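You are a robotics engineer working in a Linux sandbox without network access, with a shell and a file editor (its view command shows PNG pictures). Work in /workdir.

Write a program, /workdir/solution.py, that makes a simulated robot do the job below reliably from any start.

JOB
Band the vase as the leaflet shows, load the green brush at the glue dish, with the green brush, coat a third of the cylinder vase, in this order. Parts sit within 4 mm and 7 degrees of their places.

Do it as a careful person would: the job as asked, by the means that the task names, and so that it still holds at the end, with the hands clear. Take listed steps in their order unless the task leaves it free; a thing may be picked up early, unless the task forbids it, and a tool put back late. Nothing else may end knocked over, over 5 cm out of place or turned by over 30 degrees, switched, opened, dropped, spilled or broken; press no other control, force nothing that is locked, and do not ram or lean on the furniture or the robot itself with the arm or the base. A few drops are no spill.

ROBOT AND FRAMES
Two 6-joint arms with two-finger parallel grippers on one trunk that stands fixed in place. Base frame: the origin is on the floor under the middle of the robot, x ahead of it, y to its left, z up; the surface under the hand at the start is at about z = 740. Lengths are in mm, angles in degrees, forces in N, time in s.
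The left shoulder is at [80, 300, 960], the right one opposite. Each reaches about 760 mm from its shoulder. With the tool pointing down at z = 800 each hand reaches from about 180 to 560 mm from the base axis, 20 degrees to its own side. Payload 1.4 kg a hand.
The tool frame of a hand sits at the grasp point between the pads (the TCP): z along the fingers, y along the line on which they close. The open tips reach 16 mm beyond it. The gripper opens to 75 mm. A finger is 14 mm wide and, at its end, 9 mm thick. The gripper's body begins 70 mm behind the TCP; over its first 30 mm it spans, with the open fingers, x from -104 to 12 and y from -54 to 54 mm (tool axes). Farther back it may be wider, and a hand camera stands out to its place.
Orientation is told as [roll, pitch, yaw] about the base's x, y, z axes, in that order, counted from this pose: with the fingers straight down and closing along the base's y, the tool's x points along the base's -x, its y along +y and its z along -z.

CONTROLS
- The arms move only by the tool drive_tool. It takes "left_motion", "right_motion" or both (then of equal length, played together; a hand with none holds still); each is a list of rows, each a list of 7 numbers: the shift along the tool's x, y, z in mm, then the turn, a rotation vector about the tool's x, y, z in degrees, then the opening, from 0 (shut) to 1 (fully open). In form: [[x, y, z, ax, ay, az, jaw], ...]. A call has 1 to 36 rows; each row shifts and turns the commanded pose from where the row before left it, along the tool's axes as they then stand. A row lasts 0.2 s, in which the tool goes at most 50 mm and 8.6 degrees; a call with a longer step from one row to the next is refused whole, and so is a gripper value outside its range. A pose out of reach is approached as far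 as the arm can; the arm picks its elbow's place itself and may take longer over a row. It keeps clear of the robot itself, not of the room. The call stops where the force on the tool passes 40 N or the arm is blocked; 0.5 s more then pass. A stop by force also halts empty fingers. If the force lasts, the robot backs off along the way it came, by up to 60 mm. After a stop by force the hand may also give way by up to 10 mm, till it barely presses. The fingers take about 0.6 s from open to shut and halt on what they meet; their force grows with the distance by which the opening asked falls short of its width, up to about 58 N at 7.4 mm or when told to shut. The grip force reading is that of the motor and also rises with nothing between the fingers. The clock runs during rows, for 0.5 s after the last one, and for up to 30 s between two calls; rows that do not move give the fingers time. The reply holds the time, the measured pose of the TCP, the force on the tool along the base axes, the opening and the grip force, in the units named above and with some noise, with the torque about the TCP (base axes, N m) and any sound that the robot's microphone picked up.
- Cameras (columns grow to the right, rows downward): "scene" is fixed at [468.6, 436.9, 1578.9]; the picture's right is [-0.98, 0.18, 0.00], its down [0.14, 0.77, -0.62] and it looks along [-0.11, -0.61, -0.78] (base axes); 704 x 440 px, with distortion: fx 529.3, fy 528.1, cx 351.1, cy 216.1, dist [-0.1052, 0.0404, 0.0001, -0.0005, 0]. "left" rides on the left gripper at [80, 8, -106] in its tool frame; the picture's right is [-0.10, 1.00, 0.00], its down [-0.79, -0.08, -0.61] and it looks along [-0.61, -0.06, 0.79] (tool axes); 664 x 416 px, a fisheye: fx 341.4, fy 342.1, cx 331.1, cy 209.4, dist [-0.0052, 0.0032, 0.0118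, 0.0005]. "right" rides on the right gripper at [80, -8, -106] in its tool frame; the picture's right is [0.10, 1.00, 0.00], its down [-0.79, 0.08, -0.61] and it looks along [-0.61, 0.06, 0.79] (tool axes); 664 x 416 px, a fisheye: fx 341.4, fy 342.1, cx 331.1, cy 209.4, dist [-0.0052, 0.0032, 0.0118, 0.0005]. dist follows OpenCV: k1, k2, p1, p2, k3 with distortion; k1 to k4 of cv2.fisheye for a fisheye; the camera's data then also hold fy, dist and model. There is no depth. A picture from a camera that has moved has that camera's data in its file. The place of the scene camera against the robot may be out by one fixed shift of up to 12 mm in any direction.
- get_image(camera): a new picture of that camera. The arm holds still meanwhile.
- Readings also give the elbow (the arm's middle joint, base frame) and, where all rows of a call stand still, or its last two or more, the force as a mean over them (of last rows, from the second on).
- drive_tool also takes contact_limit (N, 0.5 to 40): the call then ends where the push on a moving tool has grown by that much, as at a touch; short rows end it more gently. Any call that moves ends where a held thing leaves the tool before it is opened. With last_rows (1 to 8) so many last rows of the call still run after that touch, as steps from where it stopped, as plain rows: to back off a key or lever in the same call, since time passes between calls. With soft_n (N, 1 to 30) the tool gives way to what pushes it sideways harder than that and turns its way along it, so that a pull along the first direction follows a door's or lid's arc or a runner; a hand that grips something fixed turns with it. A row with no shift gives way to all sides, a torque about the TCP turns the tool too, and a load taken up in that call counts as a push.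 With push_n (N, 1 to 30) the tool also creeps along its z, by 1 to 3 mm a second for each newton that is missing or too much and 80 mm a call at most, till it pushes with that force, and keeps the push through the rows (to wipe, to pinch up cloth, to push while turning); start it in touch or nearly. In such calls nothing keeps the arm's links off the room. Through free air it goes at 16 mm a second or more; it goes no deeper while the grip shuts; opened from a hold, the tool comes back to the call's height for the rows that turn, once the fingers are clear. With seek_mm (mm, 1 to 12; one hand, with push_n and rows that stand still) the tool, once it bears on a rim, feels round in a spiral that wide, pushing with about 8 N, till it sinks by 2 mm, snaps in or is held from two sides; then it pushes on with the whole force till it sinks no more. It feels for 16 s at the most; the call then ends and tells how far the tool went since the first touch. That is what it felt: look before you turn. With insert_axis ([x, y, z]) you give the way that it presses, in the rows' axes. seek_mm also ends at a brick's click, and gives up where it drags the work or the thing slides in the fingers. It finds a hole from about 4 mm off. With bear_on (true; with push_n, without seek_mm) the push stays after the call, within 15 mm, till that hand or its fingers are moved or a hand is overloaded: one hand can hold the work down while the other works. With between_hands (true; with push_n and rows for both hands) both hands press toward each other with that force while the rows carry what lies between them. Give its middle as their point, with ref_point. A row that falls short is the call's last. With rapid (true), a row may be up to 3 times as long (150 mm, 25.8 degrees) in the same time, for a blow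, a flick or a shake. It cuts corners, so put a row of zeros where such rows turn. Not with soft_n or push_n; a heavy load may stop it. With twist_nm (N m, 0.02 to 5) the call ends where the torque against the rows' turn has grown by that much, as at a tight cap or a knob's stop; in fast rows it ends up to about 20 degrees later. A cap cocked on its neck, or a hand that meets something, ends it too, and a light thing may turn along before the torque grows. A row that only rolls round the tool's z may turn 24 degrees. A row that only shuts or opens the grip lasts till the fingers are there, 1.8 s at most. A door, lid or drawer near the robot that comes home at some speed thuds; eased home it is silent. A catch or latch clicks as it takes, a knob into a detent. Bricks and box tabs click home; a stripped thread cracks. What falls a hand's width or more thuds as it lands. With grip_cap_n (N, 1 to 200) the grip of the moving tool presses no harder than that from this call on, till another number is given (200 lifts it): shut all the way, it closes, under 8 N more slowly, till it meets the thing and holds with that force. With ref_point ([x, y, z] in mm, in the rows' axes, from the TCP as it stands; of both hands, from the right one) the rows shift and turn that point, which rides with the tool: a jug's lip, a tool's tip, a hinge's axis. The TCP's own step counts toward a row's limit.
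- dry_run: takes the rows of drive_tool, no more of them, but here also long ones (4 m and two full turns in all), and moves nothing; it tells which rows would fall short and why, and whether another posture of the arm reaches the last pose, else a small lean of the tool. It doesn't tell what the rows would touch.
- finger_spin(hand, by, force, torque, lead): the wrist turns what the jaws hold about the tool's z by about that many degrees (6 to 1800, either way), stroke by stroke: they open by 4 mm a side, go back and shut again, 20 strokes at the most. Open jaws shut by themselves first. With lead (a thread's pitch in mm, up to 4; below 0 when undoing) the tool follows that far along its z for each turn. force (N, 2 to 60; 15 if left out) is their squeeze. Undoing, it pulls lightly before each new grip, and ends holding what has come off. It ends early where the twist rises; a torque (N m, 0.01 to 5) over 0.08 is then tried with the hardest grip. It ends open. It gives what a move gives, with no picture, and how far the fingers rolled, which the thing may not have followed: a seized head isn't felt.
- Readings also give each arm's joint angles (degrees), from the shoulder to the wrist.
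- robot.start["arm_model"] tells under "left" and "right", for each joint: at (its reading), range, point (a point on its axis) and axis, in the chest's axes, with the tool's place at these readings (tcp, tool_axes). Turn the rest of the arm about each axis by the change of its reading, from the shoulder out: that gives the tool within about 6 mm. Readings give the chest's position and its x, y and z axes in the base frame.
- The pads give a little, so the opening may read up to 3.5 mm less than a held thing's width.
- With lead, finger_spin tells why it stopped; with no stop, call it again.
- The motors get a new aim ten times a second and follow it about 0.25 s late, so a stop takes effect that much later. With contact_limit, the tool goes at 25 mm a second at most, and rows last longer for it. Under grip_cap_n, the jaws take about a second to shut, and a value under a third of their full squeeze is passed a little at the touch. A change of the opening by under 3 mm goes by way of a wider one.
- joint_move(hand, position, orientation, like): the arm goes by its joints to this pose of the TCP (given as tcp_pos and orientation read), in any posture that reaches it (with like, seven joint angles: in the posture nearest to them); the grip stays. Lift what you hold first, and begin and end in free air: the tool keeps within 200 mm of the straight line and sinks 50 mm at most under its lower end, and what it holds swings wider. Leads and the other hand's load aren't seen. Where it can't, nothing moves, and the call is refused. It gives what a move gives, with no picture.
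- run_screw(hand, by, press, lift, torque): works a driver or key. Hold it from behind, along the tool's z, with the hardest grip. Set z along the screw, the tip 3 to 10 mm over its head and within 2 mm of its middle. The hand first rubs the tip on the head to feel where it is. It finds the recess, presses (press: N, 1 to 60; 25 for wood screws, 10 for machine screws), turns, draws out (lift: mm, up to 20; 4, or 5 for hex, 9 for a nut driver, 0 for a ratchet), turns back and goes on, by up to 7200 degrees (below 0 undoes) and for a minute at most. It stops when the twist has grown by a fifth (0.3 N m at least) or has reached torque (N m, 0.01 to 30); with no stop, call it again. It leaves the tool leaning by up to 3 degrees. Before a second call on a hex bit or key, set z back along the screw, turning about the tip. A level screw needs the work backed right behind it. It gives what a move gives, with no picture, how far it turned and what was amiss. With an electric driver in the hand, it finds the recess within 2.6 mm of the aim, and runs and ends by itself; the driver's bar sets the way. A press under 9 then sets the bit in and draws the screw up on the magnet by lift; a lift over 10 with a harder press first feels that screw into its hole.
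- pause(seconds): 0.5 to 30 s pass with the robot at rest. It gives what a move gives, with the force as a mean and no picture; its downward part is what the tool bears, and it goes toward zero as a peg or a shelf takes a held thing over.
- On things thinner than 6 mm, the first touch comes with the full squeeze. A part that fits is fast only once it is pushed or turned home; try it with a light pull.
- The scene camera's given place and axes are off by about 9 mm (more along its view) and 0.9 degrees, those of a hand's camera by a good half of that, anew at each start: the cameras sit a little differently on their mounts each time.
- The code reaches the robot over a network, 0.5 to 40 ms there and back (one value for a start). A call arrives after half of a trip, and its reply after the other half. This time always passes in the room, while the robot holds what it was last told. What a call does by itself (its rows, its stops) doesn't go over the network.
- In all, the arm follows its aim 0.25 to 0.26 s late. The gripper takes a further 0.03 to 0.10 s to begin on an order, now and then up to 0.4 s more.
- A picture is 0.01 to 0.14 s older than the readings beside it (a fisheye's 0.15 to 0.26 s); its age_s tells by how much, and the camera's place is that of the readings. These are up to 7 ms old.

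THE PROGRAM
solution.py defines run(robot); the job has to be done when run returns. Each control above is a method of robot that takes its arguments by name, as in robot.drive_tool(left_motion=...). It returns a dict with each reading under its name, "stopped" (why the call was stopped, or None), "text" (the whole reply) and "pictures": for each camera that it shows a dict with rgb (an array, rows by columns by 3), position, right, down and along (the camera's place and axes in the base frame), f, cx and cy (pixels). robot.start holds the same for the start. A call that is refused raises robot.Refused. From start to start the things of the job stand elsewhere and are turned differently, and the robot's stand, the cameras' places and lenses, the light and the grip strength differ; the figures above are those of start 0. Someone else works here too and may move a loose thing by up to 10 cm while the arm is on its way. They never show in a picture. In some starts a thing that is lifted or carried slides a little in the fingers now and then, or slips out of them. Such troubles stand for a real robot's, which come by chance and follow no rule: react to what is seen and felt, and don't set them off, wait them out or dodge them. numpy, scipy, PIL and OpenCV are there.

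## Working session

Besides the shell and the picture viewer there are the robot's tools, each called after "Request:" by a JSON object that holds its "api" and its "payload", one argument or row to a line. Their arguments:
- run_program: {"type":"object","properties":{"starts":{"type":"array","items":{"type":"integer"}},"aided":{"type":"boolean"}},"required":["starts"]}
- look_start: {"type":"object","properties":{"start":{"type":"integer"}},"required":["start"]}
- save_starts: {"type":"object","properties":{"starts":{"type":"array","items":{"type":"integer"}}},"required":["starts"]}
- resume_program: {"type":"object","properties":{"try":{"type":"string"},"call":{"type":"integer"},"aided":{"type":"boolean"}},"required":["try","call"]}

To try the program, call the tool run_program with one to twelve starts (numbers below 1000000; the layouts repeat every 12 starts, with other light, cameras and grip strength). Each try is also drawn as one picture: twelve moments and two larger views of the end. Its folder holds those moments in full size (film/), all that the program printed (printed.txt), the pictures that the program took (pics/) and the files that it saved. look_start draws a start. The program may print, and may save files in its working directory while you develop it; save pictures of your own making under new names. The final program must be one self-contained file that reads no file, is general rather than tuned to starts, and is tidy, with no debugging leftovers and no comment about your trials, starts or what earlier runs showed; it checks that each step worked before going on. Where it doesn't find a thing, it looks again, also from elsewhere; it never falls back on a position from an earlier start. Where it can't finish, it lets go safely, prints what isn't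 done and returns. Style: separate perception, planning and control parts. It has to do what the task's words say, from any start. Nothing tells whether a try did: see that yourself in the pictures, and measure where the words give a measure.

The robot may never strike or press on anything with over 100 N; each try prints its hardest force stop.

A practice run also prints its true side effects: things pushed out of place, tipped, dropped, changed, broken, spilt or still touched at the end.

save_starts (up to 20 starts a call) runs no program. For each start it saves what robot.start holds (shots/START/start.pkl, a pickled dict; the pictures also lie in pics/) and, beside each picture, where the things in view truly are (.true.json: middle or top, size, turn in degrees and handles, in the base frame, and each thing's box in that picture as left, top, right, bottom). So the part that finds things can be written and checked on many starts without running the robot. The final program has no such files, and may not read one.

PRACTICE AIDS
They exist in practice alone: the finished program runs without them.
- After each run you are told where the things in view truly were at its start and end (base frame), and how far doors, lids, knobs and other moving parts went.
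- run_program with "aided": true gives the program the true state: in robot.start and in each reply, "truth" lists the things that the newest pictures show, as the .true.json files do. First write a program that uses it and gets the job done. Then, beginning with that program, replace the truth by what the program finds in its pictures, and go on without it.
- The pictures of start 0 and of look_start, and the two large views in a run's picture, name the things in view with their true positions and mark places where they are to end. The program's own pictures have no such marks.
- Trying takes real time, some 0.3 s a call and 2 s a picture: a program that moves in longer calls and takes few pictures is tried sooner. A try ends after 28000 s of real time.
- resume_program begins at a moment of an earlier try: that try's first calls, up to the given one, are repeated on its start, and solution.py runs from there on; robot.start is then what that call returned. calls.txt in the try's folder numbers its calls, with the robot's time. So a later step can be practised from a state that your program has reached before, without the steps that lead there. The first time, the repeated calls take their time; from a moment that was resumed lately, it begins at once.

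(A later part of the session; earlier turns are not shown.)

View /workdir/viz/a.png

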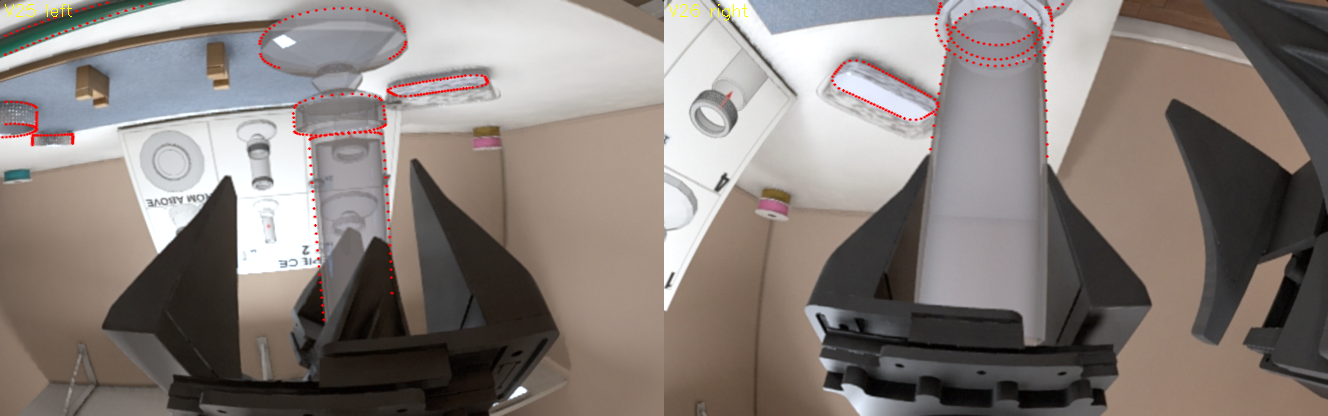

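View /workdir/viz/b.png

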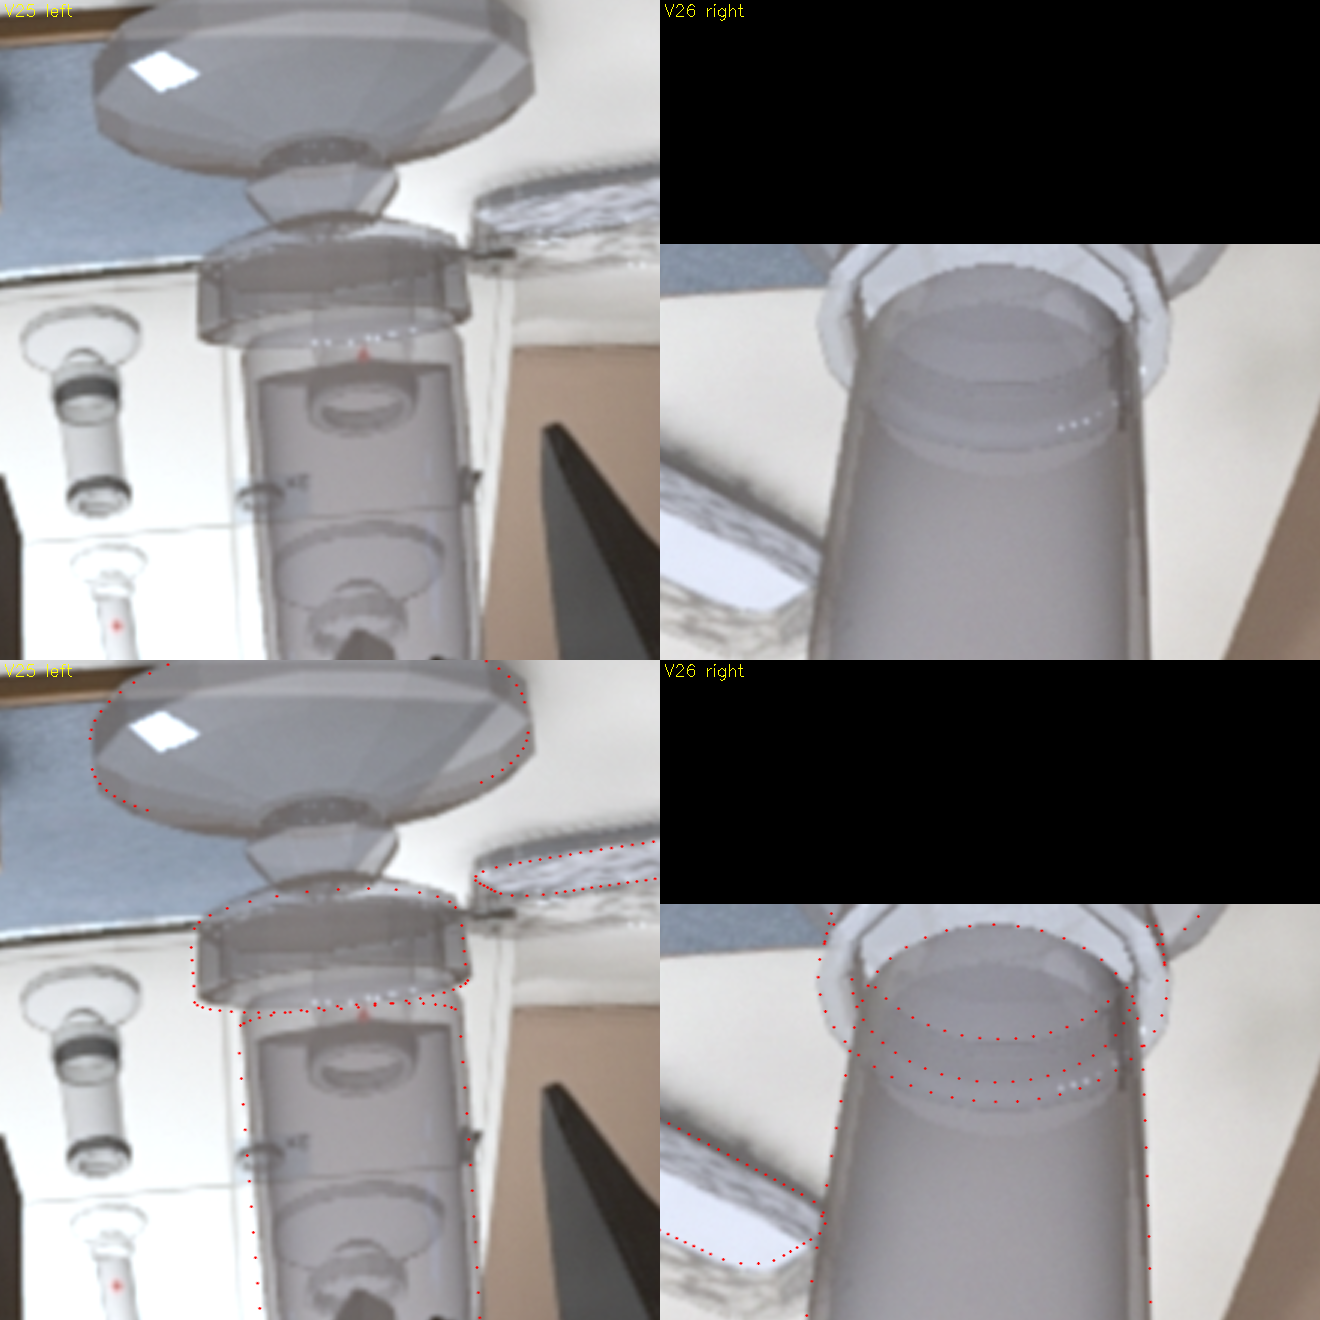

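```bash
cd /workdir && for s in 57 54 58; do echo "== $s"; grep -E "> seat|measure|lower|nudge|look left.*cyli|check_seat|board not|in_hand|PRINT|SOUND" runs/024_start$s/log.txt | sed -E 's/measure \{[^}]*\} <[^>]*>/measure/; s/in_hand \(V[0-9]+\) [a-z ]+<[^>]*>/in_hand/; s/nudge (left|right) \[[^]]*\]/nudge/; s/look left //' | cut -c1-170; done
```

```text
== 57
  14   25.6 > seat vase
  24   70.3   in_hand <52.4,0.0,72.6 t35.5 y-145> = <52.3,0.5,70.2 t35.9 y-144>
  28   77.8  in_hand <52.3,0.5,70.2 t35.9 y-144> = <52.1,0.6,70.0 t35.8 y-144>
  29   77.8   V11 glas:[512.0, -98.0, 780.0]t0 cyli:[512.0, -98.0, 903.0]t1
  30   77.8   measure 4.00 = ([ -0.64  -0.08 -26.13] [-0.03  1.18  0.05])
  32   80.5   V13 glas:[512.0, -98.0, 780.0]t0 cyli:[516.0, -95.0, 890.0]t1
  33   80.5   measure 2.00 = ([ -6.51  -1.9  -15.97] [0.44 0.87 0.  ])
  38   97.6   nudge [-2.26  0.06  0.  ] = None
  39   97.6   V15 glas:[512.0, -98.0, 780.0]t0 cyli:[514.0, -95.0, 889.0]t0
  40   97.6   measure 2.00 = ([ -4.11  -1.77 -15.79] [0.46 0.67 0.  ])
  41  101.0  lower right [ 516.19 -103.94  822.37] 24.79 = 19.17
  42  102.9  lower right [ 516.19 -103.94  803.2 ] -10.00 = -10.56
  43  102.9   V17 glas:[512.0, -98.0, 780.0]t0 cyli:[514.0, -97.0, 881.0]t1
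  44  102.9   measure 4.00 = ([-0.44 -0.55 -2.94] [ 0.32 -0.74  0.16])
  46  104.9   V19 glas:[512.0, -98.0, 780.0]t0 cyli:[515.0, -96.0, 888.0]t0
  47  104.9   measure 2.00 = ([ -2.42  -1.44 -11.32] [0.12 0.11 0.27])
  52  122.0   nudge [ 0.63 -0.06  0.  ] = None
  53  122.0   V21 glas:[512.0, -98.0, 780.0]t0 cyli:[517.0, -96.0, 890.0]t1
  54  122.0   measure 2.00 = ([ -4.94  -1.93 -12.59] [-0.43  0.45  0.17])
  59  139.1   nudge [-1.58 -0.42  0.  ] = None
  60  139.1   V23 glas:[512.0, -98.0, 780.0]t0 cyli:[517.0, -97.0, 890.0]t1
  61  139.1   measure 2.00 = ([ -4.31  -1.43 -12.44] [-0.35  0.37  0.23])
  66  156.2   nudge [-0.98  0.06  0.  ] = None
  67  156.2   V25 glas:[512.0, -98.0, 780.0]t0 cyli:[516.0, -97.0, 889.0]t1
  68  156.2   measure 2.00 = ([ -3.31  -1.58 -12.15] [-0.56  0.53  0.28])
  69  159.4  lower right [ 518.36 -103.92  821.87] 21.15 = 18.25
  76  167.7   check_seat (V27 V28) vase = True <512.8,-107.0,802.3 t0.2 y0>
  76  167.7 > seat wide band
  87  194.4   in_hand <8.6,0.0,17.1 t25.8 y-137> = <5.2,-0.7,21.3 t22.9 y-138>
  89  198.4     (board not matched)
  92  204.6  in_hand <5.2,-0.7,21.3 t22.9 y-138> = <7.8,0.3,17.2 t25.6 y-137>
  93  204.6   V34 glas:[512.0, -98.0, 780.0]t0 cyli:[513.0, -98.0, 870.0]t0 wide:[506.0, -98.0, 978.0]t3
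  94  204.6   measure 4.00 = ([  6.68  -0.21 -25.79] [-0.68 -2.84 -0.06])
  96  207.1   V36 glas:[512.0, -98.0, 780.0]t0 cyli:[513.0, -98.0, 870.0]t0 wide:[510.0, -98.0, 961.0]t0
  97  207.1   measure 2.00 = ([ 2.16 -0.17 -8.76] [-1.21  0.9  -0.27])
  98  210.9   nudge [ 2.26 -0.07  0.  ] = None
  99  210.9   V38 glas:[512.0, -98.0, 780.0]t0 cyli:[513.0, -98.0, 870.0]t0 wide:[512.0, -98.0, 962.0]t1
 100  210.9   measure 2.00 = ([ 0.05  0.29 -9.38] [-0.62  0.67 -0.27])
 101  213.9  lower right [ 513.51 -106.63  954.25] 18.38 = 12.89
 102  215.8  lower right [ 513.51 -106.63  941.37] -10.00 = -13.64
 103  215.8   V40 glas:[512.0, -98.0, 780.0]t0 cyli:[513.0, -98.0, 870.0]t0 wide:[512.0, -98.0, 963.0]t1
 104  215.8   measure 4.00 = ([ -0.23  -0.03 -10.01] [-0.45  0.54 -0.27])
 105  218.7  lower right [ 513.88 -106.43  955.  ] 19.01 = 18.45
 111  229.2   check_seat (V42 V43) wide band = True <515.7,-108.7,810.8 t1.2 y0> cpu2.0
 111  229.2 > seat lipped band
 122  252.7   in_hand <5.8,0.0,18.7 t25.1 y-169> = <7.5,0.2,17.5 t25.4 y-169>
 124  256.7     (board not matched)
 126  261.3  in_hand <7.5,0.2,17.5 t25.4 y-169> = <7.3,0.2,17.7 t25.3 y-169>
 127  261.3   V49 glas:[512.0, -98.0, 780.0]t0 cyli:[512.0, -98.0, 870.0]t0 lipp:[512.0, -98.0, 972.0]t1
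 128  261.3   measure 4.00 = ([  0.27   0.51 -21.96] [-0.48  0.59 -0.14])
 130  263.7   V51 glas:[512.0, -98.0, 780.0]t0 cyli:[512.0, -98.0, 870.0]t0 lipp:[511.0, -101.0, 958.0]t1
 131  263.7   measure 2.00 = ([ 1.9   2.85 -7.69] [ 0.43 -0.09 -0.06])
 132  267.6   nudge [2.02 2.93 0.  ] = None
 133  267.6   V53 glas:[512.0, -98.0, 780.0]t0 cyli:[512.0, -98.0, 870.0]t0 lipp:[513.0, -98.0, 959.0]t0
 134  267.6   measure 2.00 = ([-0.18 -0.15 -8.2 ] [-0.32  0.79 -0.09])
 135  270.6  lower right [ 513.54 -106.36  952.99] 17.20 = 12.35
 142  279.5   check_seat (V55 V56) lipped band = True <516.1,-107.1,931.1 t0.3 y0>
== 54
  14   24.3 > seat vase
  23   68.6   in_hand <61.6,0.0,43.1 t55.4 y-147> = <62.2,0.0,42.5 t54.0 y-148>
  27   77.5  in_hand <62.2,0.0,42.5 t54.0 y-148> = <61.9,-0.1,40.9 t56.0 y-147>
  28   77.5   V11 glas:[498.0, -143.0, 780.0]t0 cyli:[495.0, -141.0, 902.0]t2
  29   77.5   measure 4.00 = ([  3.95   0.62 -23.19] [ 1.1  -1.51  0.08])
  31   79.9   V13 glas:[498.0, -143.0, 780.0]t0 cyli:[499.0, -141.0, 890.0]t1
  32   79.9   measure 2.00 = ([ -1.36  -1.08 -10.82] [0.2  0.7  0.16])
  35   90.2   nudge [1.74 0.04 0.  ] = None
  36   90.2   V15 glas:[498.0, -143.0, 780.0]t0 cyli:[501.0, -141.0, 891.0]t1
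  37   90.2   measure 2.00 = ([ -3.76  -1.01 -12.27] [0.09 1.53 0.13])
  38   93.4  lower right [ 507.26 -144.77  824.12] 21.27 = 17.93
  44  100.8   check_seat (V17 V18) vase = True <499.6,-147.6,800.6 t0.9 y0>
  44  100.8 > seat wide band
  56  127.1   in_hand <9.0,0.0,19.7 t25.7 y-137> = <5.2,-0.5,21.8 t22.3 y-138>
  58  131.4     (board not matched)
  60  136.8  in_hand <5.2,-0.5,21.8 t22.3 y-138> = <7.8,0.2,17.9 t25.2 y-137>
  61  136.8   V24 glas:[498.0, -143.0, 780.0]t0 cyli:[498.0, -143.0, 870.0]t0 wide:[496.0, -141.0, 974.0]t3
  62  136.8   measure 4.00 = ([  2.84  -1.71 -22.08] [ 0.44 -3.2   0.06])
  64  139.1   V26 glas:[498.0, -143.0, 780.0]t0 cyli:[498.0, -143.0, 870.0]t0 wide:[498.0, -143.0, 960.0]t0
  65  139.1   measure 2.00 = ([ 0.64 -0.35 -7.56] [-0.4  -0.29 -0.17])
  68  149.5   nudge [ 0.78 -0.28  0.  ] = None
  69  149.5   V28 glas:[498.0, -143.0, 780.0]t0 cyli:[498.0, -143.0, 870.0]t0 wide:[498.0, -143.0, 961.0]t0
  70  149.5   measure 2.00 = ([-0.01 -0.4  -8.29] [-0.4   0.   -0.19])
  71  152.4  lower right [ 499.9  -146.91  953.57] 17.29 = 13.64
  77  162.9   check_seat (V30 V31) wide band = True <501.0,-148.4,811.2 t0.7 y-0> cpu1.9
  77  162.9 > seat lipped band
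  88  186.2   in_hand <6.1,0.0,20.1 t25.2 y-180> = <6.6,0.2,18.3 t25.6 y180>
  90  190.5     (board not matched)
  92  194.8  in_hand <6.6,0.2,18.3 t25.6 y180> = <6.1,0.2,19.1 t25.3 y180>
  93  194.8   V37 glas:[498.0, -143.0, 780.0]t0 cyli:[498.0, -143.0, 870.0]t0 lipp:[503.0, -142.0, 970.0]t1
  94  194.8   measure 4.00 = ([ -5.08  -0.75 -19.5 ] [-0.19  1.21  0.11])
  96  197.1   V39 glas:[498.0, -143.0, 780.0]t0 cyli:[498.0, -143.0, 870.0]t0 lipp:[501.0, -143.0, 962.0]t0
  97  197.1   measure 2.00 = ([ -3.01  -0.17 -12.19] [0.09 0.52 0.17])
 102  214.1   nudge [-2.89 -0.12  0.  ] = None
 103  214.1   V41 glas:[498.0, -143.0, 780.0]t0 cyli:[498.0, -143.0, 870.0]t0 lipp:[499.0, -144.0, 962.0]t1
 104  214.1   measure 2.00 = ([ -0.91   0.5  -11.75] [0.34 0.17 0.16])
 109  231.1   nudge [-0.78  0.55  0.  ] = None
 110  231.1   V43 glas:[498.0, -143.0, 780.0]t0 cyli:[498.0, -143.0, 870.0]t0 lipp:[500.0, -142.0, 960.0]t0
 111  231.1   measure 2.00 = ([-1.42 -0.62 -9.92] [0.03 0.02 0.09])
 112  234.9   nudge [-1.28 -0.57  0.  ] = None
 113  234.9   V45 glas:[498.0, -143.0, 780.0]t0 cyli:[498.0, -143.0, 870.0]t0 lipp:[499.0, -143.0, 960.0]t1
 114  234.9   measure 2.00 = ([-0.47  0.03 -9.7 ] [0.21 0.11 0.11])
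 115  237.8  lower right [ 500.35 -147.63  953.99] 18.70 = 15.78
 121  246.0     (board not matched)
 121  246.0   check_seat (V47 V48) lipped band = True <501.4,-148.7,931.5 t0.2 y-0>
== 58
  23   65.7  V8 glas:[553.0, 182.0, 813.0]t7 cyli:[661.0, 121.0, 812.0]t0
  23   65.7  in_hand <22.2,-0.0,56.2 t24.7 y169> = <22.1,0.0,55.3 t24.5 y169>
  25   69.8  V9 glas:[445.0, -45.0, 799.0]t1 cyli:[661.0, 121.0, 812.0]t0
  25   69.8  in_hand <22.1,0.0,55.3 t24.5 y169> = <21.9,0.1,55.7 t24.5 y169>
  29   75.9 > seat vase
  40   95.1   V13 glas:[448.0, -48.0, 780.0]t0 cyli:[664.0, 121.0, 851.0]t1
  40   95.1   in_hand <62.1,0.0,59.2 t45.7 y152> = <63.8,-0.8,58.2 t46.4 y152>
  44  103.2  V15 glas:[448.0, -48.0, 780.0]t0 cyli:[441.0, -52.0, 905.0]t0
  44  103.2  in_hand <63.8,-0.8,58.2 t46.4 y152> = <63.5,-0.5,57.8 t46.4 y152>
  45  103.2   V16 glas:[448.0, -48.0, 780.0]t0 cyli:[441.0, -52.0, 905.0]t0
  46  103.2   measure 4.00 = ([  5.65   4.07 -21.58] [ 0.56  0.63 -0.18])
  48  105.5   V18 glas:[448.0, -48.0, 780.0]t0 cyli:[453.0, -50.0, 897.0]t0
  49  105.5   measure 2.00 = ([ -5.52   1.4  -14.34] [ 0.21  0.33 -0.12])
  54  122.6   nudge [-2.85 -1.16  0.  ] = None
  55  122.6   V20 glas:[448.0, -48.0, 780.0]t0 cyli:[451.0, -50.0, 896.0]t1
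  56  122.6   measure 2.00 = ([ -3.82   0.27 -12.97] [-0.03  0.49  0.01])
  60  136.4   nudge [-1.37 -2.07  0.  ] = None
  61  136.4   V22 glas:[448.0, -48.0, 780.0]t0 cyli:[450.0, -51.0, 897.0]t1
  62  136.4   measure 2.00 = ([ -2.41   2.32 -13.38] [0.2  0.29 0.01])
  63  139.6  lower left [443.17 -54.85 828.21] 22.38 = 21.23
  69  147.2   check_seat (V24 V25) vase = True <439.0,-52.2,799.2 t0.2 y-30>
  69  147.2 > seat wide band
  81  173.3   in_hand <5.7,-0.0,21.8 t25.3 y-137> = <4.3,-0.3,22.6 t22.1 y-138>
  86  182.4  in_hand <4.3,-0.3,22.6 t22.1 y-138> = <7.5,0.1,17.8 t25.8 y-137>
  87  182.4   V31 glas:[448.0, -48.0, 780.0]t0 cyli:[448.0, -48.0, 870.0]t0 wide:[444.0, -50.0, 974.0]t4
  88  182.4   measure 4.00 = ([  3.73   2.49 -22.48] [ 1.59 -3.41  0.23])
  90  184.8   V33 glas:[448.0, -48.0, 780.0]t0 cyli:[448.0, -48.0, 870.0]t0 wide:[447.0, -49.0, 962.0]t1
  91  184.8   measure 2.00 = ([ 0.04  0.59 -9.05] [-0.43 -0.71 -0.06])
  92  188.6   nudge [0.06 0.65 0.  ] = None
  93  188.6   V35 glas:[448.0, -48.0, 780.0]t0 cyli:[448.0, -48.0, 870.0]t0 wide:[447.0, -48.0, 962.0]t1
  94  188.6   measure 2.00 = ([-0.06  0.17 -9.4 ] [-0.69 -0.53 -0.09])
  95  191.9  lower right [441.61 -50.66 955.11] 18.40 = 16.15
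 102  202.8   check_seat (V37 V38) wide band = True <442.1,-49.1,813.9 t2.8 y-30> cpu1.6
 102  202.8 > seat lipped band
 117  232.2   in_hand <6.5,0.0,17.5 t34.8 y-145> = <7.8,0.2,17.1 t35.0 y-145>
 122  241.9  in_hand <7.8,0.2,17.1 t35.0 y-145> = <7.9,0.1,16.8 t35.1 y-145>
 123  241.9   V44 glas:[448.0, -48.0, 780.0]t0 cyli:[449.0, -48.0, 870.0]t0 lipp:[452.0, -45.0, 973.0]t0
 124  241.9   measure 4.00 = ([ -3.44  -2.41 -22.44] [-0.07  0.03 -0.09])
 126  244.3   V46 glas:[448.0, -48.0, 780.0]t0 cyli:[449.0, -48.0, 870.0]t0 lipp:[448.0, -48.0, 959.0]t0
 127  244.3   measure 2.00 = ([ 1.06 -0.07 -8.6 ] [ 0.03 -0.4  -0.15])
 130  254.8   nudge [ 1.1  -0.03  0.  ] = None
 131  254.8   V48 glas:[448.0, -48.0, 780.0]t0 cyli:[449.0, -48.0, 870.0]t0 lipp:[448.0, -48.0, 960.0]t0
 132  254.8   measure 2.00 = ([ 0.39  0.04 -9.43] [-0.06 -0.17 -0.14])
 133  258.1  lower right [442.73 -52.47 954.63] 18.43 = 16.71
 140  266.9   check_seat (V50 V51) lipped band = True <442.9,-49.3,931.7 t0.3 y-30>
```

```bash
cd /workdir; wc -l src/*.py exp/debug.py; cat src/00_head.py src/10_geometry.py src/12_solids.py
```

```text
    16 src/00_head.py
   105 src/10_geometry.py
    28 src/12_solids.py
   153 src/20_body.py
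   260 src/30_view.py
   221 src/35_shapes.py
   162 src/36_search.py
   137 src/40_calibration.py
   175 src/45_scene.py
   110 src/50_room.py
    45 src/52_plans.py
   136 src/54_grasps.py
   142 src/60_control.py
   129 src/65_hands.py
   189 src/70_assembly.py
    49 src/90_run.py
   108 exp/debug.py
  2165 total
"""Band the vase as the leaflet shows, load the green brush with glue and coat a third of the vase.

Parts of this file: geometry, the robot's body, perception, planning, control, and the job.
Lengths are in mm and angles in degrees; a pose is a 4 x 4 matrix in the base frame.
"""
import copy
import itertools
import math
from dataclasses import dataclass, field, replace
from typing import Callable

import cv2
import numpy as np
from scipy.ndimage import maximum_filter
from scipy.spatial.transform import Rotation


# ======================================================================================
# Geometry
# ======================================================================================

X, Y, Z = np.eye(3)
RAD = math.pi / 180


def unit(v):
    v = np.asarray(v, float)
    return v / np.maximum(np.linalg.norm(v, axis=-1, keepdims=True), 1e-9)


def dot(a, b):
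    return np.einsum("...k,...k", a, b)


def length(v):
    return float(np.linalg.norm(v))


def turn(vector):
    """Rotation matrix of a rotation vector."""
    return cv2.Rodrigues(np.asarray(vector, float) * RAD)[0]


def turn_vector(rotation):
    return Rotation.from_matrix(rotation).as_rotvec(degrees=True)


def turn_between(a, b):
    """Rotation vector of the shortest turn that takes direction a to direction b."""
    return unit(np.cross(a, b)) * angle_between(a, b)


def angle_between(a, b):
    return math.degrees(math.atan2(length(np.cross(a, b)), float(np.dot(a, b))))


def heading(v):
    return math.degrees(math.atan2(v[1], v[0]))


def direction(yaw):
    return np.array([math.cos(yaw * RAD), math.sin(yaw * RAD), 0.0])


def wrap(angle):
    return (angle + 180) % 360 - 180


def pose(rotation=np.eye(3), position=(0, 0, 0)):
    matrix = np.eye(4)
    matrix[:3, :3] = rotation
    matrix[:3, 3] = position
    return matrix


def flat_pose(x, y, z, yaw=0.0):
    return pose(turn(yaw * Z), (x, y, z))


def inverse(frame):
    return pose(frame[:3, :3].T, -frame[:3, :3].T @ frame[:3, 3])


def carry(frame, points):
    """Points given in a frame, in the frame's parent."""
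    return np.asarray(points, float) @ frame[:3, :3].T + frame[:3, 3]


def local(frame, points):
    """Points given in a frame's parent, in the frame."""
    return (np.asarray(points, float) - frame[:3, 3]) @ frame[:3, :3]


def shifted(frame, shift):
    return pose(frame[:3, :3], frame[:3, 3] + shift)


def nudged(frame, step):
    """A frame shifted by step[:3] and turned about its own origin by step[3:], in parent axes."""
    return pose(turn(step[3:]) @ frame[:3, :3], frame[:3, 3] + step[:3])


def difference(frame, origin):
    """The step that nudges origin to frame."""
    return np.r_[frame[:3, 3] - origin[:3, 3], turn_vector(frame[:3, :3] @ origin[:3, :3].T)]


def transport(source, target):
    """Matrix that restates a small rigid step about one point as a step about another."""
    matrix = np.eye(6)
    matrix[:3, 3:] = np.cross(np.eye(3), np.asarray(target) - source).T * RAD
    return matrix


def blend(a, b, share):
    return nudged(a, difference(b, a) * share)


def tilt_of(frame):
    return angle_between(frame[:3, 2], Z)

@dataclass
class Solid:
    """A box, or a cylinder about z with the radius half[0], centred on its frame."""
    frame: np.ndarray
    half: np.ndarray
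    round: bool = False
    opaque: bool = True

    def distance(self, points):
        p = np.abs(local(self.frame, points))
        if self.round:
            p = np.stack([np.hypot(p[..., 0], p[..., 1]), np.zeros(p.shape[:-1]), p[..., 2]], -1)
        beyond = p - self.half
        outside = np.maximum(beyond, 0)
        return np.sqrt(dot(outside, outside)) + np.minimum(beyond.max(-1), 0)

    def at(self, frame):
        return replace(self, frame=frame @ self.frame)


def block(low, high):
    return Solid(pose(position=np.add(low, high) / 2), np.subtract(high, low) / 2)


def drum(radius, bottom, top):
    return Solid(pose(position=(bottom + top) / 2 * Z), np.array([radius, radius, (top - bottom) / 2]), True)
```

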